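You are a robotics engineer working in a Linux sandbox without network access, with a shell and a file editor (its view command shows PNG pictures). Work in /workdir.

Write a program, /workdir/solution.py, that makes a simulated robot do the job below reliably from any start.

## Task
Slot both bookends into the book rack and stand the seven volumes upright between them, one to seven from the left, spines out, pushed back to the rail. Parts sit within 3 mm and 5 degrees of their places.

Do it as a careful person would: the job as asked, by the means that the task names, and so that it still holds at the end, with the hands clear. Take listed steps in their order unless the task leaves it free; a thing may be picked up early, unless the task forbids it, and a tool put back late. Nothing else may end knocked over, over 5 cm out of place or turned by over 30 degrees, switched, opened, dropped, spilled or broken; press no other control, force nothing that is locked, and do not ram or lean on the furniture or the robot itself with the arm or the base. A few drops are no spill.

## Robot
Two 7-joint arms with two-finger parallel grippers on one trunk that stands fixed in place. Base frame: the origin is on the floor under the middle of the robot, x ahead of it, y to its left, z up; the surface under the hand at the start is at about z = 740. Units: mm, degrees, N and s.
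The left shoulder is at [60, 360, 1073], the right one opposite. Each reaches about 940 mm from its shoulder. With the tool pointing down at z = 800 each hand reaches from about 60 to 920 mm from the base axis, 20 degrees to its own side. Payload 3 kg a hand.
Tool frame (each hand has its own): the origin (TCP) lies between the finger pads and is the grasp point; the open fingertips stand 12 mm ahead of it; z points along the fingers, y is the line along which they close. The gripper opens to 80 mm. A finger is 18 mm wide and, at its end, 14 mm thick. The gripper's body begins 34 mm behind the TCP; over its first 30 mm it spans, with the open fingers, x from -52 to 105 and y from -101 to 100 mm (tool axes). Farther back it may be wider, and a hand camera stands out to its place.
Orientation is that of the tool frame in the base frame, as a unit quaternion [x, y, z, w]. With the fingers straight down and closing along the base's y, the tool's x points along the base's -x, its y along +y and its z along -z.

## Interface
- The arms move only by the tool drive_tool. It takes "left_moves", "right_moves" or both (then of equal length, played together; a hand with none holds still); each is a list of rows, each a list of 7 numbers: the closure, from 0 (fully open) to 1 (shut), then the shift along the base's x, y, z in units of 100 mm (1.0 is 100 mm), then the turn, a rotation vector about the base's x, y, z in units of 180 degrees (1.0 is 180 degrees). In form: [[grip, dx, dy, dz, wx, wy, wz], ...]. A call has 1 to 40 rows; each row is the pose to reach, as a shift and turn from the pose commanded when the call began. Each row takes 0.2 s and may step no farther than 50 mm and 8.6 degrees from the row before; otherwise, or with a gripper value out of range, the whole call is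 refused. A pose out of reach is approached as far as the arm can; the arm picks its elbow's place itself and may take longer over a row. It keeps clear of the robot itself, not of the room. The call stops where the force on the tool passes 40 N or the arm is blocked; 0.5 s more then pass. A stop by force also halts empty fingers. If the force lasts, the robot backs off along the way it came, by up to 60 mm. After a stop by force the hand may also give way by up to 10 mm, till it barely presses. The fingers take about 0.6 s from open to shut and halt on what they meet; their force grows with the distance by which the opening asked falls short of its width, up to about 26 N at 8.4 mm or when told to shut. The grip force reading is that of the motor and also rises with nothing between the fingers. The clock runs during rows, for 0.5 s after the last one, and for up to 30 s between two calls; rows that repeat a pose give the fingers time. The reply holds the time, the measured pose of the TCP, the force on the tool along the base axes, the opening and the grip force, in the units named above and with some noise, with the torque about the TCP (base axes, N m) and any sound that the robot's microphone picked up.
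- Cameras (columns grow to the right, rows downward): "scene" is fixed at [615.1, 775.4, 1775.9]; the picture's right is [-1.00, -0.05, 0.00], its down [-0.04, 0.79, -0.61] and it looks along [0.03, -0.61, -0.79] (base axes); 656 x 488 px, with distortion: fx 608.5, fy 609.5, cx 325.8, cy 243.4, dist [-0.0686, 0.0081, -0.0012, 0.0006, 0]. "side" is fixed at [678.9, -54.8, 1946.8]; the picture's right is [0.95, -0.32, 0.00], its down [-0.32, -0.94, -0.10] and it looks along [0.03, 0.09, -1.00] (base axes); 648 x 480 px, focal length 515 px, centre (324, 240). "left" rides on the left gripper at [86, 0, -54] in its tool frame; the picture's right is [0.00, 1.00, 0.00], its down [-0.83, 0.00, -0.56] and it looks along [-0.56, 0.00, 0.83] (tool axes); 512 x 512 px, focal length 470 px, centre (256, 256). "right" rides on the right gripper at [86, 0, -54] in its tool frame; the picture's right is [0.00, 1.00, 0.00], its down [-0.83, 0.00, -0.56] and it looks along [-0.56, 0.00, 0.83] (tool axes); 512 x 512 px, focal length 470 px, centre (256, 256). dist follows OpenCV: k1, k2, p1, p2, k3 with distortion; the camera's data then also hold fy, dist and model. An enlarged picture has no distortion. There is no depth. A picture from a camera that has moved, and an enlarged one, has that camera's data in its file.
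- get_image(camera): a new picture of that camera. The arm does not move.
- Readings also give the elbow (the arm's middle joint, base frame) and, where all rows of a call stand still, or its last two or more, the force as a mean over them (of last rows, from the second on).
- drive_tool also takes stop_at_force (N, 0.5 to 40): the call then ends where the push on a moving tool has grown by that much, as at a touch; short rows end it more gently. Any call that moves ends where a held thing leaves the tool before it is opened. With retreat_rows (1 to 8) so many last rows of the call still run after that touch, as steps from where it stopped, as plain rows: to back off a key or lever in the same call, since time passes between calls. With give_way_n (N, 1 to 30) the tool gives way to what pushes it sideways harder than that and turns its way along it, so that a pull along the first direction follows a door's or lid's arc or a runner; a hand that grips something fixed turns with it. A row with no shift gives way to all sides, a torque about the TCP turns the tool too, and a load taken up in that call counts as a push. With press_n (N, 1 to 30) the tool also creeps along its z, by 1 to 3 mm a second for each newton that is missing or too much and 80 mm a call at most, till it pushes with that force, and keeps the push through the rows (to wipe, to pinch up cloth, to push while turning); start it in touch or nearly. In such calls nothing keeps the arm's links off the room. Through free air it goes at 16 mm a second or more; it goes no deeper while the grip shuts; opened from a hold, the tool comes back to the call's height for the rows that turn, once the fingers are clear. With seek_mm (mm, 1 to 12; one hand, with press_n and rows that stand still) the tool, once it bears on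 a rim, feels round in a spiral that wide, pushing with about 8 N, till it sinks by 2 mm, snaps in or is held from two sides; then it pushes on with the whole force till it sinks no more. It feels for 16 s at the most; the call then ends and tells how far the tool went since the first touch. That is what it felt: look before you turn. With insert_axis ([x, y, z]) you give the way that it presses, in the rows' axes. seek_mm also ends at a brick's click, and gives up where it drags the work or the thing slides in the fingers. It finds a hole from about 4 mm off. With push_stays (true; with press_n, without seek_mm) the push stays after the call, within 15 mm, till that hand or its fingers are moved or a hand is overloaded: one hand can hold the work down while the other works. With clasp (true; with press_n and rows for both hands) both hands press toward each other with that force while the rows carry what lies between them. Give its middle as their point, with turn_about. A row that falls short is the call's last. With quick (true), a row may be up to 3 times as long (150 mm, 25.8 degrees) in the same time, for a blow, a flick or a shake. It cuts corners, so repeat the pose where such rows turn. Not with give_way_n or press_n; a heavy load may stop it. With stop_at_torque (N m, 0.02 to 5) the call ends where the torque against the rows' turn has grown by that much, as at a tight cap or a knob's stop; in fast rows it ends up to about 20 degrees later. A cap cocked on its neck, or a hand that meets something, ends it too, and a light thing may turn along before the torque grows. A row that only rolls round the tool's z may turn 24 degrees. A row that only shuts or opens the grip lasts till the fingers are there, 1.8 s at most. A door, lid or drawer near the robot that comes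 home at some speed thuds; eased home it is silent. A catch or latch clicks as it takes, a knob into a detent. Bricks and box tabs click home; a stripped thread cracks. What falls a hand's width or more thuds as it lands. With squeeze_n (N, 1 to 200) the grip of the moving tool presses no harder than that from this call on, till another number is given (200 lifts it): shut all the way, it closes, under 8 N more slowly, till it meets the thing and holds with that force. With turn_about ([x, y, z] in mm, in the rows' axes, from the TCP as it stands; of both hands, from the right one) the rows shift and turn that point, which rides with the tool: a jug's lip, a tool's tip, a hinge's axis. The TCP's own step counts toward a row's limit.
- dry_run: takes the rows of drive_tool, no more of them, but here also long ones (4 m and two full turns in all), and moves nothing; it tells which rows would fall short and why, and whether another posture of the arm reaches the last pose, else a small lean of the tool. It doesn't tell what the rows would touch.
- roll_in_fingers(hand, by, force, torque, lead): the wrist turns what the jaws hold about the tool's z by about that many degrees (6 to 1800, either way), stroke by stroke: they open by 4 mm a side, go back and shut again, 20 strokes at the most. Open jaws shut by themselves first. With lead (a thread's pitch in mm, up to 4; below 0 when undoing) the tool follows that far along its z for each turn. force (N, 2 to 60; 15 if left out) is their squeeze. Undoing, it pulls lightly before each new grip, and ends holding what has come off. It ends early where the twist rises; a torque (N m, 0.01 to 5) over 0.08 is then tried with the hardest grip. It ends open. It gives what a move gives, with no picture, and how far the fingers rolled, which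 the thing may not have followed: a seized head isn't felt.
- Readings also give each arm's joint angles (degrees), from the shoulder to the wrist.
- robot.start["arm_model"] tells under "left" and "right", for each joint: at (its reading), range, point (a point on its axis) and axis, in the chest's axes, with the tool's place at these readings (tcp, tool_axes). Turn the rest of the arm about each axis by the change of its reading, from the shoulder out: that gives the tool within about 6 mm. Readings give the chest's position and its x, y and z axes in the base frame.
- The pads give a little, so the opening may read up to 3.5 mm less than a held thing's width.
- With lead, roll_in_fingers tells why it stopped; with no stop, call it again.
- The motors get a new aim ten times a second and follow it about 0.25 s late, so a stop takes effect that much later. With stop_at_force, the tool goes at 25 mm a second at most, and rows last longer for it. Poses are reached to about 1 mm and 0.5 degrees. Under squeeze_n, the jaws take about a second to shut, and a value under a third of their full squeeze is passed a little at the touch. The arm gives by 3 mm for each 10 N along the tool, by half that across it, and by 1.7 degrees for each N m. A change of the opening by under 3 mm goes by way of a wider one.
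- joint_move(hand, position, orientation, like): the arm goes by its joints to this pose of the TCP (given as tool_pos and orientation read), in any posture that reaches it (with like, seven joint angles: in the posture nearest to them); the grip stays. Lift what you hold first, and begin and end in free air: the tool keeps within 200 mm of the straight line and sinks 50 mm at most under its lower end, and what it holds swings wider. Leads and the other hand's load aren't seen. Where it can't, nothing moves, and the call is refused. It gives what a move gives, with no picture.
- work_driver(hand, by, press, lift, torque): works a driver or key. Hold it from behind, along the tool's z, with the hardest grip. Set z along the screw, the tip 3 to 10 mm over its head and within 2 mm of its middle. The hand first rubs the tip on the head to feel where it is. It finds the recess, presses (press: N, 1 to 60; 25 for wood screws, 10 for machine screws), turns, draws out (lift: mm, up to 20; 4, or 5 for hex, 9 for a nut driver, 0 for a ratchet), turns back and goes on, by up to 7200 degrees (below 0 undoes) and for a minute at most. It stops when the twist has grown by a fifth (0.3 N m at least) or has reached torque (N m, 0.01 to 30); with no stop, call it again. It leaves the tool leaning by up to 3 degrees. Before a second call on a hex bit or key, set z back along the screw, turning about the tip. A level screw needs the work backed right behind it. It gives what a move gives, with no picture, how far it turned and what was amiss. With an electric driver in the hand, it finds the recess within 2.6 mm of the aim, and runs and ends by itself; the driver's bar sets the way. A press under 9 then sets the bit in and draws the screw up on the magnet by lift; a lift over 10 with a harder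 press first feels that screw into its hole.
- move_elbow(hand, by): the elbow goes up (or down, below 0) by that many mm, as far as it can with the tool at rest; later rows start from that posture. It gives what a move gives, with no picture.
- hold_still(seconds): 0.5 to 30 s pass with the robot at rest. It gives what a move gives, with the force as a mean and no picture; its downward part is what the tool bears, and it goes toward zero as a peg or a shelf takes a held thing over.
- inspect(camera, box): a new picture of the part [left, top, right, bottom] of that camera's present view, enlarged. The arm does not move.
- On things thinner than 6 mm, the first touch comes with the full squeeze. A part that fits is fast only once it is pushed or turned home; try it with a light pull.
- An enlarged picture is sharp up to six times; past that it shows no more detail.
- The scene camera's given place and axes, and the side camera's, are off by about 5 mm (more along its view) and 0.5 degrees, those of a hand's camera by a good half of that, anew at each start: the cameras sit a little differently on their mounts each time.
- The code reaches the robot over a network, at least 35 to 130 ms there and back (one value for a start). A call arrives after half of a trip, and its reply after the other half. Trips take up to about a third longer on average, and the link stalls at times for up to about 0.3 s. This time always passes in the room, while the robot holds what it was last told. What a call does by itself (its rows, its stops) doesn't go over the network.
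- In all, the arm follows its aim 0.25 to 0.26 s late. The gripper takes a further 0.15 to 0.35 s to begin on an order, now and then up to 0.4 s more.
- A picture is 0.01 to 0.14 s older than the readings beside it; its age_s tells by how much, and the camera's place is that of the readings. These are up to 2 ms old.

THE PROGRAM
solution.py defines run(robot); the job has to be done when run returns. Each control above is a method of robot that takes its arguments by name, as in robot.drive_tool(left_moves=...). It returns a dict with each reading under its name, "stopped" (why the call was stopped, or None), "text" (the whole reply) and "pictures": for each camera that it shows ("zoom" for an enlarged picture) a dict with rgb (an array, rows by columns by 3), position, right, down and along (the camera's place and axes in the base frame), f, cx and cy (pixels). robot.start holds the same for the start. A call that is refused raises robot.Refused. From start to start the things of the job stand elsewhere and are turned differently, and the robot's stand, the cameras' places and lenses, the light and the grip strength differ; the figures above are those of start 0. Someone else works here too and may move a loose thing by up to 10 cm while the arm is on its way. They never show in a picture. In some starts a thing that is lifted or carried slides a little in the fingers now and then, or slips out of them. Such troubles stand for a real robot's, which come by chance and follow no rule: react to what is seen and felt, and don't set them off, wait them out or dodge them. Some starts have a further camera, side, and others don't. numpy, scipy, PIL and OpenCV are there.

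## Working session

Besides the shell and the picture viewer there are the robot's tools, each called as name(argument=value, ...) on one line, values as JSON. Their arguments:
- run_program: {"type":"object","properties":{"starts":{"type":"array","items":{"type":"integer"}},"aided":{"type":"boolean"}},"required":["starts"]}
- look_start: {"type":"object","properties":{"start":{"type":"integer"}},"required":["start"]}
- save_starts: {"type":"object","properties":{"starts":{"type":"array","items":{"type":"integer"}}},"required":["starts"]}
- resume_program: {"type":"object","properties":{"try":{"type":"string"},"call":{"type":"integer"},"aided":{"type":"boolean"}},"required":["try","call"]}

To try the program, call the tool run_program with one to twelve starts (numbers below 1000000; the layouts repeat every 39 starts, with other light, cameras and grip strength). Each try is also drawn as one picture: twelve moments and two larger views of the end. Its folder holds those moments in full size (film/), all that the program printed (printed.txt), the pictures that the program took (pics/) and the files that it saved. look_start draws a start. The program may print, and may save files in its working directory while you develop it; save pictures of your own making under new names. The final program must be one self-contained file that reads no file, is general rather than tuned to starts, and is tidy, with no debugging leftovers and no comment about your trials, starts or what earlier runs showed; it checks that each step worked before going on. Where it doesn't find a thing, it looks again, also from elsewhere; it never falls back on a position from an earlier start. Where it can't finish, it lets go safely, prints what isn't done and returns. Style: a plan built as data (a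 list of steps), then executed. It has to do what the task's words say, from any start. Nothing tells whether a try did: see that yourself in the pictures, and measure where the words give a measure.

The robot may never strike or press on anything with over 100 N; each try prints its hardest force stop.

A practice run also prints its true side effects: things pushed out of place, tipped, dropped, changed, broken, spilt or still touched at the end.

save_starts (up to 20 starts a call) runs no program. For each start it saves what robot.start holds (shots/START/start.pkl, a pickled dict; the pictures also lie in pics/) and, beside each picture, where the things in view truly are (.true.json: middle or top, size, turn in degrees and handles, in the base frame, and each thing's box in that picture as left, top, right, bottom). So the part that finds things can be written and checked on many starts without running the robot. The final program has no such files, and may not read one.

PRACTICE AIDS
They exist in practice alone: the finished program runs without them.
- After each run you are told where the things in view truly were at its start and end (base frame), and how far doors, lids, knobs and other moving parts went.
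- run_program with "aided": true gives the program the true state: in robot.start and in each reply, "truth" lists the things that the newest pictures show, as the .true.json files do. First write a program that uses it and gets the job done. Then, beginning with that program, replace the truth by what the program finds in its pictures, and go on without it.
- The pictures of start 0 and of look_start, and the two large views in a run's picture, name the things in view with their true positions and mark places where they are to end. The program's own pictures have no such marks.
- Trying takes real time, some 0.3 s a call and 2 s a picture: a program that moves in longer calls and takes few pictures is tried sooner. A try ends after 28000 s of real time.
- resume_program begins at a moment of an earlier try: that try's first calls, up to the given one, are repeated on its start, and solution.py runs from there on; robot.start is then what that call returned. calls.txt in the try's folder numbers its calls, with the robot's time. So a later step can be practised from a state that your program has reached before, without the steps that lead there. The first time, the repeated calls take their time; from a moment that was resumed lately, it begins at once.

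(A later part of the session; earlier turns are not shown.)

run_program(starts=[233,200,204,208,212,216,220,224,228,231,222,205], aided=true)

```text
start 233: the program ran to its end; ended at 1143 s after 550 calls; force stops 0; side effects: none; picture: runs/026_start233/film.png
truly, at the start (base frame, mm): book rack middle [860.0, -77.0, 774.0], turned -177.0 degrees; slot-in bookend middle [839.0, 259.0, 830.0], turned -105.0 degrees; teal volume middle [826.0, 210.0, 800.0], turned -105.0 degrees; orange volume middle [813.0, 163.0, 800.0], turned -105.0 degrees; purple volume middle [800.0, 116.0, 800.0], turned -105.0 degrees; yellow volume middle [686.0, -289.0, 800.0], turned -74.0 degrees; blue volume middle [700.0, -336.0, 800.0], turned -74.0 degrees; red volume middle [713.0, -383.0, 800.0], turned -74.0 degrees; green volume middle [726.0, -430.0, 800.0], turned -74.0 degrees; slot-in bookend middle [740.0, -479.0, 830.0], turned -74.0 degrees; small book holder middle [819.0, 187.0, 755.0], turned -105.0 degrees
truly, at the end (base frame, mm): book rack middle [681.0, -41.0, 774.0], turned -90.0 degrees; slot-in bookend middle [680.0, 43.0, 830.0], turned -90.0 degrees; teal volume middle [823.0, 233.0, 800.0], turned -108.0 degrees; orange volume middle [681.0, 7.0, 843.0], turned -90.0 degrees; purple volume middle [857.0, 33.0, 769.0], turned 105.0 degrees; yellow volume middle [681.0, -15.0, 843.0], turned -90.0 degrees; blue volume middle [703.0, -335.0, 800.0], turned -74.0 degrees; red volume middle [681.0, 28.0, 843.0], turned -90.0 degrees; green volume middle [751.0, -519.0, 768.0], turned 106.0 degrees; slot-in bookend middle [681.0, -121.0, 830.0], turned -90.0 degrees
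truly, parts that move: open book front half turns from 0 (shut) to 190 (open) degrees: 200.8 at the start, 200.8 to 200.8 on the way, 200.8 at the end; workbook cover turns from 0 (shut) to 175 (open) degrees: -0 at the start, -0 to -0 on the way, -0 at the end; open book front binding turns from -3 (shut) to 46 (open) degrees: 40.6 at the start, 40.6 to 40.6 on the way, 40.6 at the end; teal textbook cover turns from 0 (shut) to 175 (open) degrees: -0 at the start, -0 to -0 on the way, -0 at the end; essay book cover turns from 0 (shut) to 175 (open) degrees: -0 at the start, -0 to -0 on the way, -0 at the end; bookkeeping textbook cover turns from 0 (shut) to 175 (open) degrees: -0 at the start, -0 to -0 on the way, -0 at the end; psychology book cover turns from 0 (shut) to 175 (open) degrees: -0 at the start, -0 to -0 on the way, -0 at the end
slot the left bookend: the bookend on the left is not to be seen

start 200: the program ran to its end; ended at 859 s after 422 calls; force stops 0; side effects: set volume on the floor; set volume on the floor; set volume on the floor; set volume on the floor; set volume was dropped, not set down; set volume was dropped, not set down; picture: runs/026_start200/film.png
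truly, at the start (base frame, mm): book rack middle [839.0, 56.0, 774.0], turned 20.0 degrees; slot-in bookend middle [722.0, 354.0, 830.0], turned -88.0 degrees; teal volume middle [723.0, 303.0, 800.0], turned -88.0 degrees; orange volume middle [725.0, 254.0, 800.0], turned -88.0 degrees; purple volume middle [727.0, 205.0, 800.0], turned -88.0 degrees; yellow volume middle [697.0, -140.0, 800.0], turned -86.0 degrees; blue volume middle [700.0, -189.0, 800.0], turned -86.0 degrees; red volume middle [704.0, -237.0, 800.0], turned -86.0 degrees; green volume middle [707.0, -286.0, 800.0], turned -86.0 degrees; slot-in bookend middle [711.0, -337.0, 830.0], turned -86.0 degrees; small book holder middle [724.0, 278.0, 755.0], turned -88.0 degrees; long book holder middle [704.0, -237.0, 755.0], turned -86.0 degrees; book card middle [900.0, -255.0, 740.0]; ink pad middle [930.0, -400.0, 748.0], turned -90.0 degrees
truly, at the end (base frame, mm): book rack middle [700.0, 28.0, 774.0], turned -84.0 degrees; slot-in bookend middle [691.0, 111.0, 830.0], turned -84.0 degrees; teal volume middle [433.0, 176.0, 12.0], turned -3.0 degrees; orange volume middle [516.0, 309.0, 9.0], turned 149.0 degrees; purple volume middle [840.0, 252.0, 772.0], turned 2.0 degrees; yellow volume middle [347.0, 7.0, 13.0], turned 82.0 degrees; blue volume middle [293.0, -102.0, 26.0], turned -127.0 degrees; red volume middle [694.0, 97.0, 843.0], turned -84.0 degrees; green volume middle [708.0, -286.0, 800.0], turned -86.0 degrees; slot-in bookend middle [708.0, -54.0, 830.0], turned -84.0 degrees
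truly, parts that move: open book front half turns from 0 (shut) to 190 (open) degrees: 200.8 at the start, 200.8 to 200.8 on the way, 200.8 at the end; workbook cover turns from 0 (shut) to 175 (open) degrees: -0 at the start, -0 to -0 on the way, -0 at the end; open book front binding turns from -3 (shut) to 46 (open) degrees: 40.6 at the start, 40.6 to 40.6 on the way, 40.6 at the end; open book back binding turns from -3 (shut) to 46 (open) degrees: 40.6 at the start, 40.6 to 40.6 on the way, 40.6 at the end; essay book cover turns from 0 (shut) to 175 (open) degrees: -0 at the start, -0 to -0 on the way, -0 at the end; bookkeeping textbook cover turns from 0 (shut) to 175 (open) degrees: -0 at the start, -0 to -0 on the way, -0 at the end

start 204: the program ran to its end; ended at 666 s after 353 calls; force stops 0; side effects: set volume was dropped, not set down; set volume was dropped, not set down; set volume was dropped, not set down; set volume was dropped, not set down; picture: runs/026_start204/film.png
truly, at the start (base frame, mm): book rack middle [616.0, 15.0, 774.0], turned 135.0 degrees; slot-in bookend middle [545.0, 380.0, 830.0], turned -89.0 degrees; teal volume middle [546.0, 329.0, 800.0], turned -89.0 degrees; orange volume middle [547.0, 280.0, 800.0], turned -89.0 degrees; purple volume middle [548.0, 231.0, 800.0], turned -89.0 degrees; yellow volume middle [502.0, -185.0, 800.0], turned -82.0 degrees; blue volume middle [508.0, -233.0, 800.0], turned -82.0 degrees; red volume middle [515.0, -282.0, 800.0], turned -82.0 degrees; green volume middle [521.0, -331.0, 800.0], turned -82.0 degrees; slot-in bookend middle [528.0, -381.0, 830.0], turned -82.0 degrees; long book holder middle [515.0, -282.0, 755.0], turned -82.0 degrees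; book card middle [700.0, -255.0, 740.0]; small book holder middle [546.0, 304.0, 755.0], turned -89.0 degrees; ink pad middle [730.0, -400.0, 748.0], turned -90.0 degrees; book card middle [810.0, -245.0, 740.0]; rubber stamp middle [700.0, -500.0, 779.0], turned -82.0 degrees
truly, at the end (base frame, mm): book rack middle [620.0, 16.0, 774.0], turned -90.0 degrees; slot-in bookend middle [619.0, 99.0, 830.0], turned -89.0 degrees; teal volume middle [566.0, 273.0, 822.0], turned -101.0 degrees; orange volume middle [791.0, 102.0, 792.0], turned -113.0 degrees; purple volume middle [548.0, 231.0, 800.0], turned -89.0 degrees; yellow volume middle [474.0, -123.0, 772.0], turned -82.0 degrees; blue volume middle [602.0, -104.0, 824.0], turned -83.0 degrees; red volume middle [620.0, 85.0, 843.0], turned -89.0 degrees; green volume middle [667.0, -198.0, 751.0], turned -37.0 degrees; slot-in bookend middle [620.0, -64.0, 830.0], turned -90.0 degrees; small book holder middle [546.0, 304.0, 755.0], turned -89.0 degrees; long book holder middle [515.0, -283.0, 755.0], turned -82.0 degrees
truly, parts that move: open book front half turns from 0 (shut) to 190 (open) degrees: 200.8 at the start, 200.8 to 200.8 on the way, 200.8 at the end; bookkeeping textbook cover turns from 0 (shut) to 175 (open) degrees: -0 at the start, -0 to -0 on the way, -0 at the end; psychology book cover turns from 0 (shut) to 175 (open) degrees: -0 at the start, -0 to -0 on the way, -0 at the end; essay book cover turns from 0 (shut) to 175 (open) degrees: -0 at the start, -0 to -0 on the way, -0 at the end; open book front binding turns from -3 (shut) to 46 (open) degrees: 40.6 at the start, 40.6 to 40.6 on the way, 40.6 at the end; open book back binding turns from -3 (shut) to 46 (open)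 degrees: 40.6 at the start, 40.6 to 40.6 on the way, 40.6 at the end; workbook cover turns from 0 (shut) to 175 (open) degrees: -0 at the start, -0 to -0 on the way, -0 at the end; teal textbook cover turns from 0 (shut) to 175 (open) degrees: -0 at the start, -0 to -0 on the way, -0 at the end

start 208: the program ran to its end; ended at 710 s after 383 calls; force stops 0; side effects: set volume was dropped, not set down; set volume was dropped, not set down; set volume was dropped, not set down; set volume was dropped, not set down; picture: runs/026_start208/film.png
truly, at the start (base frame, mm): book rack middle [751.0, 82.0, 774.0], turned -43.0 degrees; slot-in bookend middle [635.0, 422.0, 830.0], turned -75.0 degrees; teal volume middle [648.0, 373.0, 800.0], turned -75.0 degrees; orange volume middle [661.0, 325.0, 800.0], turned -75.0 degrees; purple volume middle [674.0, 278.0, 800.0], turned -75.0 degrees; yellow volume middle [562.0, -138.0, 800.0], turned -89.0 degrees; blue volume middle [563.0, -187.0, 800.0], turned -89.0 degrees; red volume middle [564.0, -236.0, 800.0], turned -89.0 degrees; green volume middle [564.0, -285.0, 800.0], turned -89.0 degrees; slot-in bookend middle [565.0, -336.0, 830.0], turned -89.0 degrees; long book holder middle [564.0, -236.0, 755.0], turned -89.0 degrees; small book holder middle [655.0, 349.0, 755.0], turned -75.0 degrees; book card middle [750.0, -205.0, 740.0]; ink pad middle [780.0, -350.0, 748.0], turned -90.0 degrees; book card middle [860.0, -195.0, 740.0]; rubber stamp middle [750.0, -450.0, 779.0], turned -82.0 degrees
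truly, at the end (base frame, mm): book rack middle [714.0, 37.0, 774.0], turned -63.0 degrees; slot-in bookend middle [676.0, 110.0, 830.0], turned -63.0 degrees; teal volume middle [651.0, 374.0, 800.0], turned -75.0 degrees; orange volume middle [693.0, 80.0, 843.0], turned -63.0 degrees; purple volume middle [674.0, 279.0, 800.0], turned -75.0 degrees; yellow volume middle [545.0, -21.0, 753.0], turned 103.0 degrees; blue volume middle [640.0, -179.0, 773.0], turned -179.0 degrees; red volume middle [684.0, 99.0, 843.0], turned -63.0 degrees; green volume middle [549.0, -388.0, 770.0], turned 91.0 degrees; slot-in bookend middle [753.0, -39.0, 830.0], turned -63.0 degrees; long book holder middle [564.0, -236.0, 755.0], turned -89.0 degrees; small book holder middle [655.0, 349.0, 755.0], turned -75.0 degrees
truly, parts that move: open book front half turns from 0 (shut) to 190 (open) degrees: 200.8 at the start, 200.8 to 200.8 on the way, 200.8 at the end; open book front binding turns from -3 (shut) to 46 (open) degrees: 40.6 at the start, 40.6 to 40.6 on the way, 40.6 at the end; workbook cover turns from 0 (shut) to 175 (open) degrees: -0 at the start, -0 to -0 on the way, -0 at the end; open book back binding turns from -3 (shut) to 46 (open) degrees: 40.6 at the start, 40.6 to 40.6 on the way, 40.6 at the end; essay book cover turns from 0 (shut) to 175 (open) degrees: -0 at the start, -0 to -0 on the way, -0 at the end; psychology book cover turns from 0 (shut) to 175 (open) degrees: -0 at the start, -0 to -0 on the way, -0 at the end; dictionary cover turns from 0 (shut) to 175 (open) degrees: -0 at the start, -0 to -0 on the way, -0 at the end; bookkeeping textbook cover turns from 0 (shut) to 175 (open) degrees: -0 at the start, -0 to -0 on the way, -0 at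 the end

start 212: the program ran to its end; ended at 779 s after 377 calls; force stops 0; side effects: set volume was dropped, not set down; set volume was dropped, not set down; set volume was dropped, not set down; picture: runs/026_start212/film.png
truly, at the start (base frame, mm): book rack middle [435.0, -12.0, 774.0], turned -3.0 degrees; slot-in bookend middle [562.0, 308.0, 830.0], turned -120.0 degrees; teal volume middle [537.0, 264.0, 800.0], turned -120.0 degrees; orange volume middle [513.0, 221.0, 800.0], turned -120.0 degrees; purple volume middle [489.0, 178.0, 800.0], turned -120.0 degrees; yellow volume middle [348.0, -206.0, 800.0], turned -98.0 degrees; blue volume middle [342.0, -255.0, 800.0], turned -98.0 degrees; red volume middle [336.0, -303.0, 800.0], turned -98.0 degrees; green volume middle [329.0, -352.0, 800.0], turned -98.0 degrees; slot-in bookend middle [322.0, -402.0, 830.0], turned -98.0 degrees; open book front half middle [868.0, 149.0, 850.0], turned to 200.8 degrees (shut 0.0, open 190.0); book card middle [550.0, -305.0, 740.0]; open book front binding middle [883.0, 85.0, 849.0], turned to 40.6 degrees (shut -3.0, open 46.0); workbook cover middle [857.0, 161.0, 797.0], turned to -0.0 degrees (shut 0.0, open 175.0); teal textbook cover middle [884.0, 238.0, 833.0], turned to -0.0 degrees (shut 0.0, open 175.0); teal textbook middle [879.0, 229.0, 816.0], turned 102.0 degrees
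truly, at the end (base frame, mm): book rack middle [440.0, -16.0, 774.0], turned -95.0 degrees; slot-in bookend middle [446.0, 67.0, 830.0], turned -95.0 degrees; teal volume middle [668.0, 145.0, 752.0], turned -28.0 degrees; orange volume middle [445.0, 33.0, 843.0], turned -95.0 degrees; purple volume middle [598.0, 150.0, 781.0], turned -43.0 degrees; yellow volume middle [443.0, 10.0, 843.0], turned -95.0 degrees; blue volume middle [337.0, -293.0, 789.0], turned -98.0 degrees; red volume middle [447.0, 54.0, 843.0], turned -95.0 degrees; green volume middle [325.0, -356.0, 802.0], turned -97.0 degrees; slot-in bookend middle [432.0, -99.0, 830.0], turned -95.0 degrees; long book holder middle [335.0, -303.0, 755.0], turned -97.0 degrees; rubber stamp middle [550.0, -550.0, 779.0], turned -82.0 degrees; ink pad middle [580.0, -450.0, 748.0], turned -90.0 degrees; book card middle [550.0, -305.0, 740.0]; small book holder middle [525.0, 242.0, 755.0], turned -120.0 degrees
truly, parts that move: open book front half turns from 0 (shut) to 190 (open) degrees: 200.8 at the start, 200.8 to 200.8 on the way, 200.8 at the end; open book front binding turns from -3 (shut) to 46 (open) degrees: 40.6 at the start, 40.6 to 40.6 on the way, 40.6 at the end; workbook cover turns from 0 (shut) to 175 (open) degrees: -0 at the start, -0 to -0 on the way, -0 at the end; teal textbook cover turns from 0 (shut) to 175 (open) degrees: -0 at the start, -0 to -0 on the way, -0 at the end; bookkeeping textbook cover turns from 0 (shut) to 175 (open) degrees: -0 at the start, -0 to -0 on the way, -0 at the end; essay book cover turns from 0 (shut) to 175 (open) degrees: -0 at the start, -0 to -0 on the way, -0 at the end; open book back binding turns from -3 (shut) to 46 (open) degrees: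 40.6 at the start, 40.6 to 40.6 on the way, 40.6 at the end; psychology book cover turns from 0 (shut) to 175 (open) degrees: -0 at the start, -0 to -0 on the way, -0 at the end

start 216: the program ran to its end; ended at 793 s after 353 calls; force stops 0; side effects: set volume was dropped, not set down; set volume was dropped, not set down; set volume was dropped, not set down; set volume was dropped, not set down; picture: runs/026_start216/film.png
truly, at the start (base frame, mm): book rack middle [799.0, -79.0, 774.0], turned 163.0 degrees; slot-in bookend middle [754.0, 271.0, 830.0], turned -108.0 degrees; teal volume middle [738.0, 223.0, 800.0], turned -108.0 degrees; orange volume middle [722.0, 176.0, 800.0], turned -108.0 degrees; purple volume middle [707.0, 130.0, 800.0], turned -108.0 degrees; yellow volume middle [625.0, -243.0, 800.0], turned -82.0 degrees; blue volume middle [632.0, -291.0, 800.0], turned -82.0 degrees; red volume middle [639.0, -340.0, 800.0], turned -82.0 degrees; green volume middle [647.0, -388.0, 800.0], turned -82.0 degrees; slot-in bookend middle [654.0, -439.0, 830.0], turned -82.0 degrees; small book holder middle [730.0, 199.0, 755.0], turned -108.0 degrees; long book holder middle [639.0, -340.0, 755.0], turned -82.0 degrees
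truly, at the end (base frame, mm): book rack middle [600.0, -39.0, 774.0], turned -80.0 degrees; slot-in bookend middle [586.0, 42.0, 830.0], turned -80.0 degrees; teal volume middle [763.0, 299.0, 773.0], turned 72.0 degrees; orange volume middle [593.0, 10.0, 843.0], turned -80.0 degrees; purple volume middle [807.0, 67.0, 771.0], turned -18.0 degrees; yellow volume middle [597.0, -13.0, 843.0], turned -80.0 degrees; blue volume middle [589.0, -254.0, 779.0], turned -42.0 degrees; red volume middle [590.0, 30.0, 843.0], turned -80.0 degrees; green volume middle [661.0, -380.0, 780.0], turned -80.0 degrees; slot-in bookend middle [614.0, -120.0, 830.0], turned -80.0 degrees; long book holder middle [639.0, -340.0, 755.0], turned -82.0 degrees
truly, parts that move: open book front half turns from 0 (shut) to 190 (open) degrees: 200.8 at the start, 200.8 to 200.8 on the way, 200.8 at the end; open book front binding turns from -3 (shut) to 46 (open) degrees: 40.6 at the start, 40.6 to 40.6 on the way, 40.6 at the end; workbook cover turns from 0 (shut) to 175 (open) degrees: -0 at the start, -0 to -0 on the way, -0 at the end; essay book cover turns from 0 (shut) to 175 (open) degrees: -0 at the start, -0 to -0 on the way, -0 at the end; bookkeeping textbook cover turns from 0 (shut) to 175 (open) degrees: -0 at the start, -0 to -0 on the way, -0 at the end; psychology book cover turns from 0 (shut) to 175 (open) degrees: -0 at the start, -0 to -0 on the way, -0 at the end; teal textbook cover turns from 0 (shut) to 175 (open) degrees: -0 at the start, -0 to -0 on the way, -0 at the end

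start 220: the program ran to its end; ended at 697 s after 349 calls; force stops 0; side effects: none; picture: runs/026_start220/film.png
truly, at the start (base frame, mm): book rack middle [717.0, 88.0, 774.0], turned -168.0 degrees; slot-in bookend middle [691.0, 411.0, 830.0], turned -103.0 degrees; teal volume middle [679.0, 361.0, 800.0], turned -103.0 degrees; orange volume middle [668.0, 314.0, 800.0], turned -103.0 degrees; purple volume middle [656.0, 266.0, 800.0], turned -103.0 degrees; yellow volume middle [532.0, -79.0, 800.0], turned -80.0 degrees; blue volume middle [540.0, -127.0, 800.0], turned -80.0 degrees; red volume middle [548.0, -175.0, 800.0], turned -80.0 degrees; green volume middle [556.0, -223.0, 800.0], turned -80.0 degrees; slot-in bookend middle [564.0, -274.0, 830.0], turned -80.0 degrees; long book holder middle [548.0, -175.0, 755.0], turned -80.0 degrees; small book holder middle [673.0, 337.0, 755.0], turned -103.0 degrees; book card middle [750.0, -205.0, 740.0]; ink pad middle [780.0, -350.0, 748.0], turned -90.0 degrees; book card middle [860.0, -195.0, 740.0]
truly, at the end (base frame, mm): book rack middle [691.0, 70.0, 774.0], turned -80.0 degrees; slot-in bookend middle [676.0, 151.0, 830.0], turned -80.0 degrees; teal volume middle [676.0, 325.0, 791.0], turned -103.0 degrees; orange volume middle [684.0, 117.0, 843.0], turned -80.0 degrees; purple volume middle [655.0, 261.0, 802.0], turned -103.0 degrees; yellow volume middle [529.0, -6.0, 768.0], turned 99.0 degrees; blue volume middle [579.0, -112.0, 793.0], turned -81.0 degrees; red volume middle [680.0, 138.0, 843.0], turned -80.0 degrees; green volume middle [574.0, -306.0, 770.0], turned 100.0 degrees; slot-in bookend middle [705.0, -13.0, 830.0], turned -80.0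 degrees; small book holder middle [673.0, 337.0, 755.0], turned -103.0 degrees; workbook cover middle [1057.0, 261.0, 797.0], turned to -0.0 degrees (shut 0.0, open 175.0); workbook middle [1058.0, 258.0, 784.0], turned -73.0 degrees; open book front half middle [1068.0, 249.0, 850.0], turned to 200.8 degrees (shut 0.0, open 190.0); teal textbook middle [1079.0, 329.0, 816.0], turned 102.0 degrees; open book front binding middle [1083.0, 185.0, 849.0], turned to 40.6 degrees (shut -3.0, open 46.0)
truly, parts that move: open book front half turns from 0 (shut) to 190 (open) degrees: 200.8 at the start, 200.8 to 200.8 on the way, 200.8 at the end; open book front binding turns from -3 (shut) to 46 (open) degrees: 40.6 at the start, 40.6 to 40.6 on the way, 40.6 at the end; workbook cover turns from 0 (shut) to 175 (open) degrees: -0 at the start, -0 to -0 on the way, -0 at the end; open book back binding turns from -3 (shut) to 46 (open) degrees: 40.6 at the start, 40.6 to 40.6 on the way, 40.6 at the end; essay book cover turns from 0 (shut) to 175 (open) degrees: -0 at the start, -0 to -0 on the way, -0 at the end; teal textbook cover turns from 0 (shut) to 175 (open) degrees: -0 at the start, -0 to -0 on the way, -0 at the end; psychology book cover turns from 0 (shut) to 175 (open) degrees: -0 at the start, -0 to -0 on the way, -0 at the end; bookkeeping textbook cover turns from 0 (shut) to 175 (open) degrees: -0 at the start, -0 to -0 on the way, -0 at the end

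start 224: the program ran to its end; ended at 693 s after 324 calls; force stops 1, the hardest at 40 N; side effects: set volume is still touched; set volume was dropped, not set down; set volume was dropped, not set down; set volume was dropped, not set down; set volume was dropped, not set down; picture: runs/026_start224/film.png
truly, at the start (base frame, mm): book rack middle [820.0, -20.0, 774.0], turned 117.0 degrees; slot-in bookend middle [817.0, 336.0, 830.0], turned -92.0 degrees; teal volume middle [815.0, 285.0, 800.0], turned -92.0 degrees; orange volume middle [814.0, 236.0, 800.0], turned -92.0 degrees; purple volume middle [813.0, 187.0, 800.0], turned -92.0 degrees; yellow volume middle [692.0, -225.0, 800.0], turned -95.0 degrees; blue volume middle [687.0, -274.0, 800.0], turned -95.0 degrees; red volume middle [682.0, -323.0, 800.0], turned -95.0 degrees; green volume middle [678.0, -372.0, 800.0], turned -95.0 degrees; slot-in bookend middle [673.0, -423.0, 830.0], turned -95.0 degrees; long book holder middle [682.0, -323.0, 755.0], turned -95.0 degrees; book card middle [850.0, -305.0, 740.0]; ink pad middle [880.0, -450.0, 748.0], turned -90.0 degrees
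truly, at the end (base frame, mm): book rack middle [722.0, -15.0, 774.0], turned -95.0 degrees; slot-in bookend middle [729.0, 65.0, 830.0], turned -95.0 degrees; teal volume middle [816.0, 285.0, 800.0], turned -91.0 degrees; orange volume middle [808.0, 219.0, 822.0], turned -97.0 degrees; purple volume middle [813.0, 187.0, 800.0], turned -92.0 degrees; yellow volume middle [691.0, -243.0, 813.0], turned -95.0 degrees; blue volume middle [687.0, -278.0, 801.0], turned -95.0 degrees; red volume middle [683.0, -323.0, 800.0], turned -96.0 degrees; green volume middle [684.0, -175.0, 780.0], turned -95.0 degrees; slot-in bookend middle [714.0, -98.0, 831.0], turned -95.0 degrees; small book holder middle [815.0, 260.0, 755.0], turned -92.0 degrees; workbook cover middle [1157.0, 161.0, 797.0], turned to -0.0 degrees (shut 0.0, open 175.0); open book front half middle [1168.0, 149.0, 850.0], turned to 200.8 degrees (shut 0.0, open 190.0); workbook middle [1158.0, 158.0, 784.0], turned -73.0 degrees; teal textbook middle [1179.0, 229.0, 816.0], turned 102.0 degrees; teal textbook cover middle [1184.0, 238.0, 833.0], turned to -0.0 degrees (shut 0.0, open 175.0)
truly, parts that move: open book front half turns from 0 (shut) to 190 (open) degrees: 200.8 at the start, 200.8 to 200.8 on the way, 200.8 at the end; open book front binding turns from -3 (shut) to 46 (open) degrees: 40.6 at the start, 40.6 to 40.6 on the way, 40.6 at the end; workbook cover turns from 0 (shut) to 175 (open) degrees: -0 at the start, -0 to -0 on the way, -0 at the end; open book back binding turns from -3 (shut) to 46 (open) degrees: 40.6 at the start, 40.6 to 40.6 on the way, 40.6 at the end; essay book cover turns from 0 (shut) to 175 (open) degrees: -0 at the start, -0 to -0 on the way, -0 at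 the end; teal textbook cover turns from 0 (shut) to 175 (open) degrees: -0 at the start, -0 to -0 on the way, -0 at the end; psychology book cover turns from 0 (shut) to 175 (open) degrees: -0 at the start, -0 to -0 on the way, -0 at the end; bookkeeping textbook cover turns from 0 (shut) to 175 (open) degrees: -0 at the start, -0 to -0 on the way, -0 at the end

start 228: the program crashed; ended at 917 s after 474 calls; force stops 0; side effects: set volume was dropped, not set down; set volume was dropped, not set down; set volume was dropped, not set down; picture: runs/026_start228/film.png
truly, at the start (base frame, mm): book rack middle [704.0, 44.0, 774.0], turned 160.0 degrees; slot-in bookend middle [744.0, 348.0, 830.0], turned -95.0 degrees; teal volume middle [740.0, 297.0, 800.0], turned -95.0 degrees; orange volume middle [735.0, 248.0, 800.0], turned -95.0 degrees; purple volume middle [730.0, 200.0, 800.0], turned -95.0 degrees; yellow volume middle [705.0, -102.0, 800.0], turned -90.0 degrees; blue volume middle [706.0, -151.0, 800.0], turned -90.0 degrees; red volume middle [706.0, -200.0, 800.0], turned -90.0 degrees; green volume middle [706.0, -249.0, 800.0], turned -90.0 degrees; slot-in bookend middle [707.0, -300.0, 830.0], turned -90.0 degrees; small book holder middle [737.0, 273.0, 755.0], turned -95.0 degrees; long book holder middle [706.0, -200.0, 755.0], turned -90.0 degrees
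truly, at the end (base frame, mm): book rack middle [601.0, 80.0, 774.0], turned -65.0 degrees; slot-in bookend middle [565.0, 157.0, 830.0], turned -65.0 degrees; teal volume middle [736.0, 4.0, 792.0], turned -157.0 degrees; orange volume middle [581.0, 124.0, 843.0], turned -65.0 degrees; purple volume middle [729.0, 199.0, 800.0], turned -96.0 degrees; yellow volume middle [701.0, -120.0, 813.0], turned -90.0 degrees; blue volume middle [706.0, -155.0, 801.0], turned -90.0 degrees; red volume middle [572.0, 144.0, 843.0], turned -65.0 degrees; green volume middle [714.0, -337.0, 769.0], turned 90.0 degrees; slot-in bookend middle [635.0, 5.0, 830.0], turned -65.0 degrees; small book holder middle [738.0, 273.0, 755.0], turned -96.0 degrees
truly, parts that move: workbook cover turns from 0 (shut) to 175 (open) degrees: -0 at the start, -0 to -0 on the way, -0 at the end; open book front half turns from 0 (shut) to 190 (open) degrees: 200.8 at the start, 200.8 to 200.8 on the way, 200.8 at the end; geography book cover turns from 0 (shut) to 175 (open) degrees: -0 at the start, -0 to -0 on the way, -0 at the end; teal textbook cover turns from 0 (shut) to 175 (open) degrees: -0 at the start, -0 to -0 on the way, -0 at the end
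slot the right bookend: the right bookend does not go into its slot
Traceback (most recent call last):
  File "solution.py", line 1642, in run
    arms.reading = arms.robot.drive_tool(**rows)
                   ~~~~~~~~~~~~~~~~~~~~~^^^^^^^^
  File "solution.py", line 1587, in call
    r = getattr(self.robot, name)(**kw)
Refused: row 1 steps farther than a row can; nothing moved

start 231: the program ran to its end; ended at 559 s after 285 calls; force stops 0; side effects: set volume was dropped, not set down; set volume was dropped, not set down; set volume was dropped, not set down; picture: runs/026_start231/film.png
truly, at the start (base frame, mm): book rack middle [756.0, -26.0, 774.0], turned -163.0 degrees; slot-in bookend middle [520.0, 265.0, 830.0], turned -88.0 degrees; teal volume middle [522.0, 214.0, 800.0], turned -88.0 degrees; orange volume middle [523.0, 165.0, 800.0], turned -88.0 degrees; purple volume middle [525.0, 116.0, 800.0], turned -88.0 degrees; yellow volume middle [565.0, -232.0, 800.0], turned -88.0 degrees; blue volume middle [567.0, -281.0, 800.0], turned -88.0 degrees; red volume middle [569.0, -330.0, 800.0], turned -88.0 degrees; green volume middle [571.0, -379.0, 800.0], turned -88.0 degrees; slot-in bookend middle [573.0, -430.0, 830.0], turned -88.0 degrees; long book holder middle [569.0, -330.0, 755.0], turned -88.0 degrees; small book holder middle [523.0, 189.0, 755.0], turned -88.0 degrees; book card middle [750.0, -355.0, 740.0]; ink pad middle [780.0, -500.0, 748.0], turned -90.0 degrees; book card middle [860.0, -345.0, 740.0]; rubber stamp middle [750.0, -600.0, 779.0], turned -82.0 degrees
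truly, at the end (base frame, mm): book rack middle [711.0, -32.0, 774.0], turned -100.0 degrees; slot-in bookend middle [726.0, 49.0, 830.0], turned -100.0 degrees; teal volume middle [521.0, 217.0, 801.0], turned -88.0 degrees; orange volume middle [556.0, 151.0, 901.0], turned -157.0 degrees; purple volume middle [525.0, 116.0, 801.0], turned -88.0 degrees; yellow volume middle [543.0, -74.0, 753.0], turned 137.0 degrees; blue volume middle [566.0, -291.0, 801.0], turned -89.0 degrees; red volume middle [724.0, 36.0, 843.0], turned -100.0 degrees; green volume middle [636.0, -195.0, 804.0], turned -47.0 degrees; slot-in bookend middle [696.0, -112.0, 830.0], turned -100.0 degrees; small book holder middle [522.0, 190.0, 755.0], turned -88.0 degrees; long book holder middle [569.0, -336.0, 755.0], turned -89.0 degrees
truly, parts that move: open book front half turns from 0 (shut) to 190 (open) degrees: 200.8 at the start, 200.8 to 200.8 on the way, 200.8 at the end; workbook cover turns from 0 (shut) to 175 (open) degrees: -0 at the start, -0 to -0 on the way, -0 at the end; open book front binding turns from -3 (shut) to 46 (open) degrees: 40.6 at the start, 40.6 to 40.6 on the way, 40.6 at the end; teal textbook cover turns from 0 (shut) to 175 (open) degrees: -0 at the start, -0 to -0 on the way, -0 at the end; essay book cover turns from 0 (shut) to 175 (open) degrees: -0 at the start, -0 to -0 on the way, -0 at the end; psychology book cover turns from 0 (shut) to 175 (open) degrees: -0 at the start, -0 to -0 on the way, -0 at the end; bookkeeping textbook cover turns from 0 (shut) to 175 (open) degrees: -0 at the start, -0 to -0 on the way, -0 at the end; open book back binding turns from -3 (shut) to 46 (open) degrees: 40.6 at the start, 40.6 to 40.6 on the way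, 40.6 at the end

start 222: the program ran to its end; ended at 694 s after 377 calls; force stops 2, the hardest at 49 N; side effects: set volume is still touched; picture: runs/026_start222/film.png
truly, at the start (base frame, mm): book rack middle [820.0, 7.0, 774.0], turned -173.0 degrees; slot-in bookend middle [745.0, 308.0, 830.0], turned -115.0 degrees; teal volume middle [724.0, 262.0, 800.0], turned -115.0 degrees; orange volume middle [704.0, 218.0, 800.0], turned -115.0 degrees; purple volume middle [683.0, 173.0, 800.0], turned -115.0 degrees; yellow volume middle [684.0, -202.0, 800.0], turned -80.0 degrees; blue volume middle [692.0, -250.0, 800.0], turned -80.0 degrees; red volume middle [701.0, -298.0, 800.0], turned -80.0 degrees; green volume middle [710.0, -346.0, 800.0], turned -80.0 degrees; slot-in bookend middle [719.0, -396.0, 830.0], turned -80.0 degrees; long book holder middle [701.0, -298.0, 755.0], turned -80.0 degrees
truly, at the end (base frame, mm): book rack middle [699.0, -15.0, 774.0], turned -104.0 degrees; slot-in bookend middle [718.0, 63.0, 830.0], turned -104.0 degrees; teal volume middle [707.0, 219.0, 823.0], turned -126.0 degrees; orange volume middle [631.0, 130.0, 810.0], turned -115.0 degrees; purple volume middle [685.0, 177.0, 801.0], turned -115.0 degrees; yellow volume middle [654.0, -206.0, 800.0], turned -80.0 degrees; blue volume middle [692.0, -250.0, 800.0], turned -80.0 degrees; red volume middle [698.0, -19.0, 779.0], turned 166.0 degrees; green volume middle [712.0, -152.0, 799.0], turned -96.0 degrees; slot-in bookend middle [678.0, -93.0, 830.0], turned -104.0 degrees; small book holder middle [714.0, 240.0, 755.0], turned -115.0 degrees
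truly, parts that move: open book front half turns from 0 (shut) to 190 (open) degrees: 200.8 at the start, 200.8 to 200.8 on the way, 200.8 at the end; workbook cover turns from 0 (shut) to 175 (open) degrees: -0 at the start, -0 to -0 on the way, -0 at the end; essay book cover turns from 0 (shut) to 175 (open) degrees: -0 at the start, -0 to -0 on the way, -0 at the end; psychology book cover turns from 0 (shut) to 175 (open) degrees: -0 at the start, -0 to -0 on the way, -0 at the end; bookkeeping textbook cover turns from 0 (shut) to 175 (open) degrees: -0 at the start, -0 to -0 on the way, -0 at the end

start 205: the program ran to its end; ended at 577 s after 333 calls; force stops 0; side effects: set volume on the floor; set volume was dropped, not set down; set volume was dropped, not set down; set volume was dropped, not set down; set volume was dropped, not set down; set volume was dropped, not set down; picture: runs/026_start205/film.png
truly, at the start (base frame, mm): book rack middle [716.0, -89.0, 774.0], turned -123.0 degrees; slot-in bookend middle [544.0, 264.0, 830.0], turned -78.0 degrees; teal volume middle [555.0, 215.0, 800.0], turned -78.0 degrees; orange volume middle [565.0, 167.0, 800.0], turned -78.0 degrees; purple volume middle [575.0, 119.0, 800.0], turned -78.0 degrees; yellow volume middle [592.0, -297.0, 800.0], turned -109.0 degrees; blue volume middle [576.0, -343.0, 800.0], turned -109.0 degrees; red volume middle [560.0, -390.0, 800.0], turned -109.0 degrees; green volume middle [545.0, -436.0, 800.0], turned -109.0 degrees; slot-in bookend middle [528.0, -484.0, 830.0], turned -109.0 degrees; small book holder middle [560.0, 191.0, 755.0], turned -78.0 degrees; long book holder middle [560.0, -390.0, 755.0], turned -109.0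 degrees; book card middle [750.0, -355.0, 740.0]; ink pad middle [780.0, -500.0, 748.0], turned -90.0 degrees; rubber stamp middle [750.0, -600.0, 779.0], turned -82.0 degrees
truly, at the end (base frame, mm): book rack middle [691.0, -65.0, 774.0], turned -100.0 degrees; slot-in bookend middle [705.0, 16.0, 830.0], turned -100.0 degrees; teal volume middle [863.0, 754.0, 12.0], turned -32.0 degrees; orange volume middle [570.0, 168.0, 800.0], turned -78.0 degrees; purple volume middle [571.0, 118.0, 800.0], turned -78.0 degrees; yellow volume middle [588.0, -314.0, 813.0], turned -109.0 degrees; blue volume middle [575.0, -347.0, 801.0], turned -109.0 degrees; red volume middle [561.0, -390.0, 800.0], turned -109.0 degrees; green volume middle [771.0, -304.0, 751.0], turned 92.0 degrees; slot-in bookend middle [676.0, -146.0, 830.0], turned -100.0 degrees; long book holder middle [560.0, -390.0, 755.0], turned -109.0 degrees
truly, parts that move: open book front half turns from 0 (shut) to 190 (open) degrees: 200.8 at the start, 200.8 to 200.8 on the way, 200.8 at the end; open book front binding turns from -3 (shut) to 46 (open) degrees: 40.6 at the start, 40.6 to 40.6 on the way, 40.6 at the end; workbook cover turns from 0 (shut) to 175 (open) degrees: -0 at the start, -0 to -0 on the way, -0 at the end; open book back binding turns from -3 (shut) to 46 (open) degrees: 40.6 at the start, 40.6 to 40.6 on the way, 40.6 at the end; essay book cover turns from 0 (shut) to 175 (open) degrees: -0 at the start, -0 to -0 on the way, -0 at the end; psychology book cover turns from 0 (shut) to 175 (open) degrees: -0 at the start, -0 to -0 on the way, -0 at the end; bookkeeping textbook cover turns from 0 (shut) to 175 (open) degrees: -0 at the start, -0 to -0 on the way,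 -0 at the end
```

```bash
cd /workdir
grep -h DROP runs/026_start*/log.txt | sed 's/.*DROP//' | sort -k2 -n | cut -c1-130; grep -e TROUBLE -e STOP runs/026_start*/log.txt | cut -c1-220
```

```text
 4 2 [ 329.7 -350.5  900. ] ([326.0, -351.0, 800.0], -97.0, 90) home [ 329.4 -350.3  800.5]
 4 2 [ 707.6 -285.6  899.1] ([708.0, -286.0, 800.0], -86.0, 90) home [ 707.  -285.2  800.5]
 5 2 [823.  234.1 899. ] ([823.0, 233.0, 800.0], -108.0, 90) home [823.2 232.7 800.5]
 3 3 [ 639.8 -208.8  923.3] ([654.0, -206.0, 800.0], -80.0, 90) home [ 652.1 -204.9  800.5]
 4 3 [ 555.2 -223.2  922.7] ([573.0, -305.0, 770.0], 100.0, 90) home [ 555.3 -223.   800.5]
 7 3 [675.9 278.7 923.2] ([674.0, 279.0, 800.0], -75.0, 90) home [675.  277.7 800.5]
 1 4 [ 682.6 -322.5  946.2] ([683.0, -323.0, 800.0], -96.0, 90) home [ 682.4 -322.8  800.5]
 4 4 [ 725.6 -429.2  946.4] ([751.0, -519.0, 768.0], 106.0, 90) home [ 726.  -428.8  800.5]
 3 5 [529.6 -78.1 969.9] ([530.0, -17.0, 770.0], 99.0, 90) home [530.8 -77.8 800.5]
 7 5 [575.7 119.9 971.8] ([571.0, 118.0, 800.0], -78.0, 90) home [575.6 119.5 800.5]
 1 6 [ 559.7 -389.6  993.2] ([555.0, -407.0, 813.0], -109.0, 90) home [ 560.1 -389.7  800.5]
 6 6 [ 341.9 -252.8  993. ] ([337.0, -293.0, 789.0], -98.0, 90) home [ 342.  -253.5  800.5]
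 2 8 [ 566.   166.9 1040. ] ([570.0, 168.0, 800.0], -78.0, 90) home [565.4 166.6 800.5]
 5 8 [ 805.3  272.4 1041.7] ([816.0, 285.0, 800.0], -91.0, 90) home [815.  284.5 800.5]
 3 9 [ 593.1 -284.8 1041.2] ([588.0, -315.0, 813.0], -109.0, 90) home [ 591.8 -296.9  800.5]
 3 9 [ 687.1 -216.8 1041.3] ([691.0, -243.0, 813.0], -95.0, 90) home [ 691.2 -225.6  800.5]
 5 9 [ 646.5  357.7 1041.2] ([651.0, 374.0, 800.0], -75.0, 90) home [649.2 371.9 800.5]
 6 9 [ 695.2 -318.4 1041.6] ([703.0, -335.0, 800.0], -74.0, 90) home [ 699.1 -334.2  800.5]
 5 10 [ 671.2  327.4 1042.9] ([676.0, 326.0, 791.0], -103.0, 90) home [679.6 361.7 800.5]
 2 11 [ 784.6  205.9 1044.2] ([808.0, 219.0, 822.0], -97.0, 90) home [813.7 235.6 800.5]
 3 11 [ 691.2  -90.5 1044.1] ([700.0, -120.0, 813.0], -90.0, 90) home [ 705.2 -101.5  800.5]
 4 11 [ 639.3 -335.2 1044.2] ([661.0, -380.0, 780.0], -149.0, 90) home [ 645.5 -387.6  800.5]
 4 11 [ 691.7 -217.9 1044.1] ([714.0, -336.0, 769.0], 90.0, 90) home [ 706.3 -248.7  800.5]
 5 11 [ 716.   191.5 1044.8] ([763.0, 299.0, 773.0], 72.0, 90) home [737.7 223.2 800.5]
 7 11 [ 508.7  151.2 1045.2] ([598.0, 150.0, 781.0], -43.0, 93) home [488.9 178.9 800.5]
 5 12 [ 696.1  209.4 1046.6] ([707.0, 218.0, 822.0], -126.0, 90) home [723.7 263.  800.5]
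 5 13 [ 558.4  258.3 1046.7] ([566.0, 273.0, 822.0], -101.0, 90) home [546.3 328.5 800.5]
 5 13 [ 565.   173.5 1046.2] ([863.0, 754.0, 12.0], -32.0, 90) home [555.3 214.4 800.5]
 7 13 [ 748.8  106.6 1048.2] ([857.0, 33.0, 769.0], 105.0, 102) home [801.3 137.  800.5]
 6 14 [ 572.4 -140.9 1047.9] ([640.0, -179.0, 773.0], -179.0, 109) home [ 562.8 -187.8  800.5]
 2 15 [ 564.1  197.4 1049.5] ([791.0, 102.0, 792.0], -113.0, 90) home [547.4 279.5 800.5]
 4 15 [ 575.8 -201.6 1049.8] ([549.0, -388.0, 770.0], 91.0, 100) home [ 564.2 -285.2  800.5]
 5 15 [ 563.4  163.6 1052.8] ([667.0, 145.0, 752.0], -143.0, 90) home [537.  264.  800.5]
 2 16 [ 550.9  113.4 1051.2] ([556.0, 151.0, 901.0], -157.0, 66) home [522.9 165.8 800.5]
 2 16 [ 679.2  168.9 1051.1] ([516.0, 309.0, 9.0], 149.0, 90) home [724.  254.  800.5]
 3 16 [ 575.8  -95.3 1050.8] ([545.0, -21.0, 753.0], 103.0, 90) home [ 561.9 -138.1  800.5]
 3 17 [ 543.  -114.6 1052.6] ([479.0, -129.0, 773.0], -82.0, 75) home [ 501.5 -185.2  800.5]
 3 17 [ 579.7 -144.7 1052.3] ([543.0, -74.0, 753.0], 137.0, 90) home [ 565.3 -231.4  800.5]
 4 18 [ 566.4 -269.3 1051.7] ([771.0, -304.0, 751.0], 92.0, 90) home [ 544.7 -435.4  800.5]
 5 18 [ 667.   174.7 1053.6] ([433.0, 176.0, 12.0], -3.0, 90) home [722.7 303.1 800.5]
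 2 19 [ 639.6   97.6 1057.8] ([635.0, 137.0, 814.0], -115.0, 46) home [703.1 218.2 800.5]
 5 19 [ 666.3  152.9 1056.5] ([736.0, 4.0, 792.0], -157.0, 90) home [739.6 296.8 800.5]
 3 20 [ 611.1  -78.1 1052.7] ([347.0, 7.0, 13.0], -164.0, 90) home [ 637.5 -142.2  800.5]
 4 20 [ 566.5 -153.3 1057. ] ([667.0, -198.0, 751.0], -37.0, 90) home [ 521.5 -331.6  800.5]
 4 20 [ 587.6 -182.3 1056.9] ([637.0, -192.0, 812.0], -43.0, 91) home [ 571.7 -378.1  800.5]
 6 20 [ 613.2 -136.1 1057.1] ([589.0, -254.0, 779.0], -42.0, 90) home [ 631.4 -290.5  800.5]
 6 20 [ 643.1  -91.6 1057.3] ([293.0, -102.0, 26.0], -127.0, 99) home [ 700.4 -187.4  800.5]
 7 20 [ 639.5   60.8 1059.5] ([807.0, 67.0, 771.0], -18.0, 94) home [707.  129.9 800.5]
 7 20 [ 681.4  104.7 1057. ] ([840.0, 252.0, 772.0], 2.0, 101) home [778.3 207.2 800.5]
 4 21 [ 634.  -172.5 1057.3] ([684.0, -175.0, 780.0], -95.0, 90) home [ 677.7 -371.6  800.5]
 4 21 [ 641.6 -144.7 1059.6] ([661.0, -170.0, 932.0], -40.0, 65) home [ 709.1 -344.9  800.5]
 6 21 [ 564.8 -101.7 1058. ] ([602.0, -104.0, 824.0], -83.0, 58) home [ 508.2 -234.5  800.5]
 6 21 [ 576.6  -60.1 1058. ] ([579.0, -112.0, 793.0], -81.0, 80) home [ 539.2 -126.3  800.5]
runs/026_start222/log.txt:[678 c367] STOP stopped in row 3 (right hand): the force on the tool passed its limit at 45 N (the readings are from after the stop); the commanded pose is now the measured one
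runs/026_start222/log.txt:[694 c377] STOP stopped in row 2 (left hand): the force on the tool passed its limit at 49 N (the readings are from after the stop); the commanded pose is now the measured one
runs/026_start224/log.txt:[692 c324] STOP stopped in row 4 (left hand): the force on the tool passed its limit at 40 N (the readings are from after the stop); the commanded pose is now the measured one
runs/026_start228/log.txt:[469 c228] TROUBLE the right bookend does not go into its slot 
runs/026_start228/log.txt:[917 c473] STOP stopped in row 7 (left hand): the held thing left the tool; the commanded pose is now the measured one
runs/026_start233/log.txt:[255 c106] STOP stopped in row 14 (right hand): the held thing left the tool; the commanded pose is now the measured one
runs/026_start233/log.txt:[424 c183] TROUBLE the bookend on the left is not to be seen 
```

```bash
cd /workdir; sed -n 1,40p runs/026_start233/log.txt | cut -c1-170; echo; grep -B32 -A14 TROUBLE runs/026_start228/log.txt | cut -c1-170 | grep -A60 "slot the right"
```

```text
[0 c0] first 4
[0 c0] == find the rack
[33 c20] measure 6 [ 859.9  -75.6  740.  -177.5] 0.95 MISS [-0.1  1.4  0. ] yaw -0.5 tilt 0 [ 1.1 -1.3 -2.2  0.3  0.  -0.4] [ 0.7 -0.3 -1.1  0.3 -0.1  0.1]
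[33 c20] == find the volumes
[59 c31] volumes 1 [ 712.  -382.1] 2 [813.1 163.6] 3 [ 684.9 -287.8] 4 [ 725.5 -429.3] 5 [826.1 210.9] 6 [ 698.7 -334.9] 7 [800.1 116.5]
[59 c31] == find the left bookend
[74 c36] bookend left 23.74 MISS [ 0.2 -0.1  0.4] yaw -0.3 tilt 1
[74 c36] == find the right bookend
[82 c39] bookend right 30.57 MISS [-0.8  0.4  0.4] yaw -0.2 tilt 1
[82 c39] == set the rack within reach
[88 c43] move rack right lift [ 0. 61. 55.] [-0.2  0.  -1. ] [ 690.  -65.  755. -100.]
[124 c49]   rail True 15.80 [0.6, -1.2, -11.3] [ 0.4  0.1 -0.1]
[133 c51]   down True [ 695.6  -66.5  757.2 -103.5] 33.00 [-0.6, -2.0, -0.9] [-0.08, -0.09, -0.76]
[169 c74] measure 6 [ 700.9  -58.4  740.  -108.2] 0.04 MISS [-41.1 -46.4   0. ] yaw 33.8 tilt 0 [-0.2 -1.  -0.1  0.1 -0.1  0. ] [-0.5 -0.1  0.4  0.  -0.1 -0. ]
[209 c95] measure 6 [ 741.1  -11.1  740.  -141.7] 1.00 MISS [-0.9  0.9  0. ] yaw 0.3 tilt 0 [-0.3 -0.7 -2.1  0.4  0.2 -0.2] [-0.2 -0.4 -1.2  0.3  0.   0.3]
[217 c99] move rack right lift [ 0. 61. 52.] [-0.  0. -1.] [680. -40. 865. -90.]
[252 c105]   rail True 15.80 [-1.3, -1.4, -11.3] [ 0.5 -0.  -0.2]
[255 c106] STOP stopped in row 14 (right hand): the held thing left the tool; the commanded pose is now the measured one
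[255 c106]   down False [ 713.2  -38.3  867.  -141.9] 0.10 [-0.4, -0.4, 0.5] [0.02, 0.0, 0.02]
[292 c130] measure 6 [ 767.   -40.3  740.  -146.4] 0.98 MISS [-1.   0.7  0. ] yaw -0.4 tilt 0 [-0.4 -0.8 -2.6  0.4  0.2 -0.3] [ 0.6 -1.4 -1.7  0.2 -0.1  0.3]
[302 c136] move rack right lift [ 0. 61. 55.] [-0.2  0.  -1. ] [680. -40. 865. -90.]
[338 c142]   rail True 15.60 [0.0, -0.2, -12.0] [ 0.5  0.1 -0.1]
[362 c146]   down True [680.3 -41.2 745.7 -89.7] 14.50 [0.7, -1.4, -10.1] [0.14, -0.34, 0.06]
[400 c169] measure 6 [680.1 -40.2 740.  -89.7] 0.98 MISS [-0.9  0.8  0. ] yaw 0.3 tilt 0 [ 0.2  0.1 -2.3  0.5  0.1 -0.2] [ 0.2 -1.5 -1.   0.2 -0.   0.3]
[400 c169] == make way for the hands
[400 c169] == slot the left bookend
[413 c175] bookend left 9.16 MISS [-1.2 -5.8  0.5] yaw 3.7 tilt 2
[415 c177] bookend left 8.25 MISS [ 2.2 -9.3  0.5] yaw 3.7 tilt 2
[421 c180] bookend left 5.03 MISS [ -42.1 -204.5    0.5] yaw 3.9 tilt 2
[424 c183] bookend left 4.46 MISS [ -40.6 -204.9    0.4] yaw 3.9 tilt 2
[424 c183] TROUBLE the bookend on the left is not to be seen 
[455 c203] measure 6 [680.3 -40.5 740.  -89.6] 0.99 MISS [-0.7  0.5  0. ] yaw 0.4 tilt 0 [-0.6 -0.5 -2.4  0.4  0.2 -0.2] [ 0.8 -0.5 -1.5  0.3 -0.1  0.2]
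[481 c213] volumes 1 [ 711.8 -382.5] 2 [807.1 187.1] 3 [ 684.8 -288. ] 4 [ 725.2 -429.7] 5 [823.2 232.8] 6 [ 698.5 -335.3] 7 [791.1 141. ]
[496 c218] volume 7 0 0.90 0.90 [-0.1 -0.6  0.1] MISS [-0.   0.4  0.5] yaw 0.4 tilt 90
[502 c223]   again 0.96
[509 c225]   take 7 0 -0.30 27.00 [-0.5, 0.5, 0.6] [0.02, 0.0, -0.1]
[513 c228]   slid 7 10.30 11.13
[523 c235] bookend left 23.76 MISS [-0.3 -0.3  0.4] yaw 0.1 tilt 2
[536 c240]   take left 0 0.21 1.60 [0.1, -2.4, -0.5] [-0.27, 0.11, -0.05]
[545 c246]   rack [-0.4  0.3 -0.1] 1.00 MISS [-0.5  0.9  0. ] yaw 0.2 tilt 0

[373 c168] == slot the right bookend
[381 c172] bookend right 27.16 MISS [-0.9  0.8  0.5] yaw 0.1 tilt 1
[395 c180]   take right 0 -0.30 2.00 [-0.1, 2.2, -1.1] [0.2, -0.04, 0.13]
[403 c185]   rack [-0.3  0.9  0.2] 0.98 MISS [-0.6  0.5  0. ] yaw 0.1 tilt 0
[409 c188]   rack [-0.3 -0.6  0.1] 0.98 MISS [-1.3  0.5  0. ] yaw 0.1 tilt 0
[412 c189]   rest 3.50 [ 69.8 -51.2  28.5]
[418 c194]   tip 3.45 -4.00 1.80 MISS [-1.6 -4.2 -0.2] yaw 0.1 tilt 0
[427 c199]    sink 1.95 [2.3, 0.6, 0.5] [-0.05, -0.07, -0.01]
[428 c200]    sink 1.70 [-0.2, 0.9, -1.4] [0.0, 0.03, 0.04]
[430 c201]    sink 1.90 [0.6, -0.1, -0.4] [0.02, -0.01, 0.02]
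[431 c202]   insert 0 1.80 [-0.9, 0.1, -1.4] [-0.01, 0.0, 0.0]
[439 c208]   insert 1.20 1.81 [0.2, -0.5, -2.1] [-0.01, 0.0, -0.04]
[444 c211]   insert -1.20 1.91 [-0.6, -0.3, -2.4] [0.0, 0.0, -0.03]
[457 c220]    sink 3.52 [2.8, -0.6, 0.7] [-0.17, -0.34, 0.03]
[458 c221]    sink 3.25 [3.0, -1.2, -0.1] [-0.17, -0.2, 0.02]
[460 c222]    sink 2.88 [1.7, 0.1, 0.5] [-0.14, -0.15, 0.05]
[461 c223]   insert 2.40 2.60 [0.6, -0.8, 0.4] [-0.11, -0.08, 0.05]
[468 c227]   insert -2.40 1.46 [-0.1, -0.7, -1.8] [0.01, -0.03, -0.01]
[469 c228] TROUBLE the right bookend does not go into its slot 
[486 c239] measure 3 [599.9  79.8 740.  -65. ] 1.00 MISS [-1.1 -0.2  0. ] yaw -0.0 tilt 0 [ 1.5  2.6  4.3 -0.1  0.4  0.1] [ 1.6 -0.2  0.3 -0.1 -0.  -0.1]
[498 c244]   rack [-0.1  0.8  0.1] 0.98 MISS [-0.4  0.2  0. ] yaw 0.1 tilt 0
[504 c247]   rack [-0.6 -0.8  0.1] 0.97 MISS [-1.4  0.4  0. ] yaw 0.2 tilt 0
[506 c248]   rest 7.00 [ 68.6 -51.1  30.6]
[511 c253]   tip -0.90 -1.50 1.90 MISS [ 1.1  1.3 -0.5] yaw 0.3 tilt 0
[523 c258]    sink 5.86 [1.9, 0.9, -1.2] [0.07, -0.08, 0.02]
[527 c259]   insert 0 18.57 [0.7, 1.1, 3.5] [0.03, 0.06, 0.02]
[534 c264]   rack [ 0.6 -0.9 -0.1] 1.00 MISS [-2.  -0.5  0. ] yaw 0.1 tilt 0
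[534 c264]   slotted 16.49 [0.3 1.8 0.2] MISS [0.7 0.2 0.5] yaw 0.1 tilt 0
[534 c264] == stand volume 1
[537 c267] volume 1 0.00 0.92 0.92 [ 1.6  0.4 -0.2] MISS [0.3 0.5 0.5] yaw 0.1 tilt 90
[543 c272]   again 0.95
[550 c274]   take 1 0 -0.61 22.10 [0.0, -0.3, 0.3] [0.02, 0.01, -0.02]
[565 c280]   hold 0.90 [-0.9 -0.7  1.3 -0.3] 22.10 MISS [ 1.1 -0.5 -1.5] yaw 0.0 tilt 45
```

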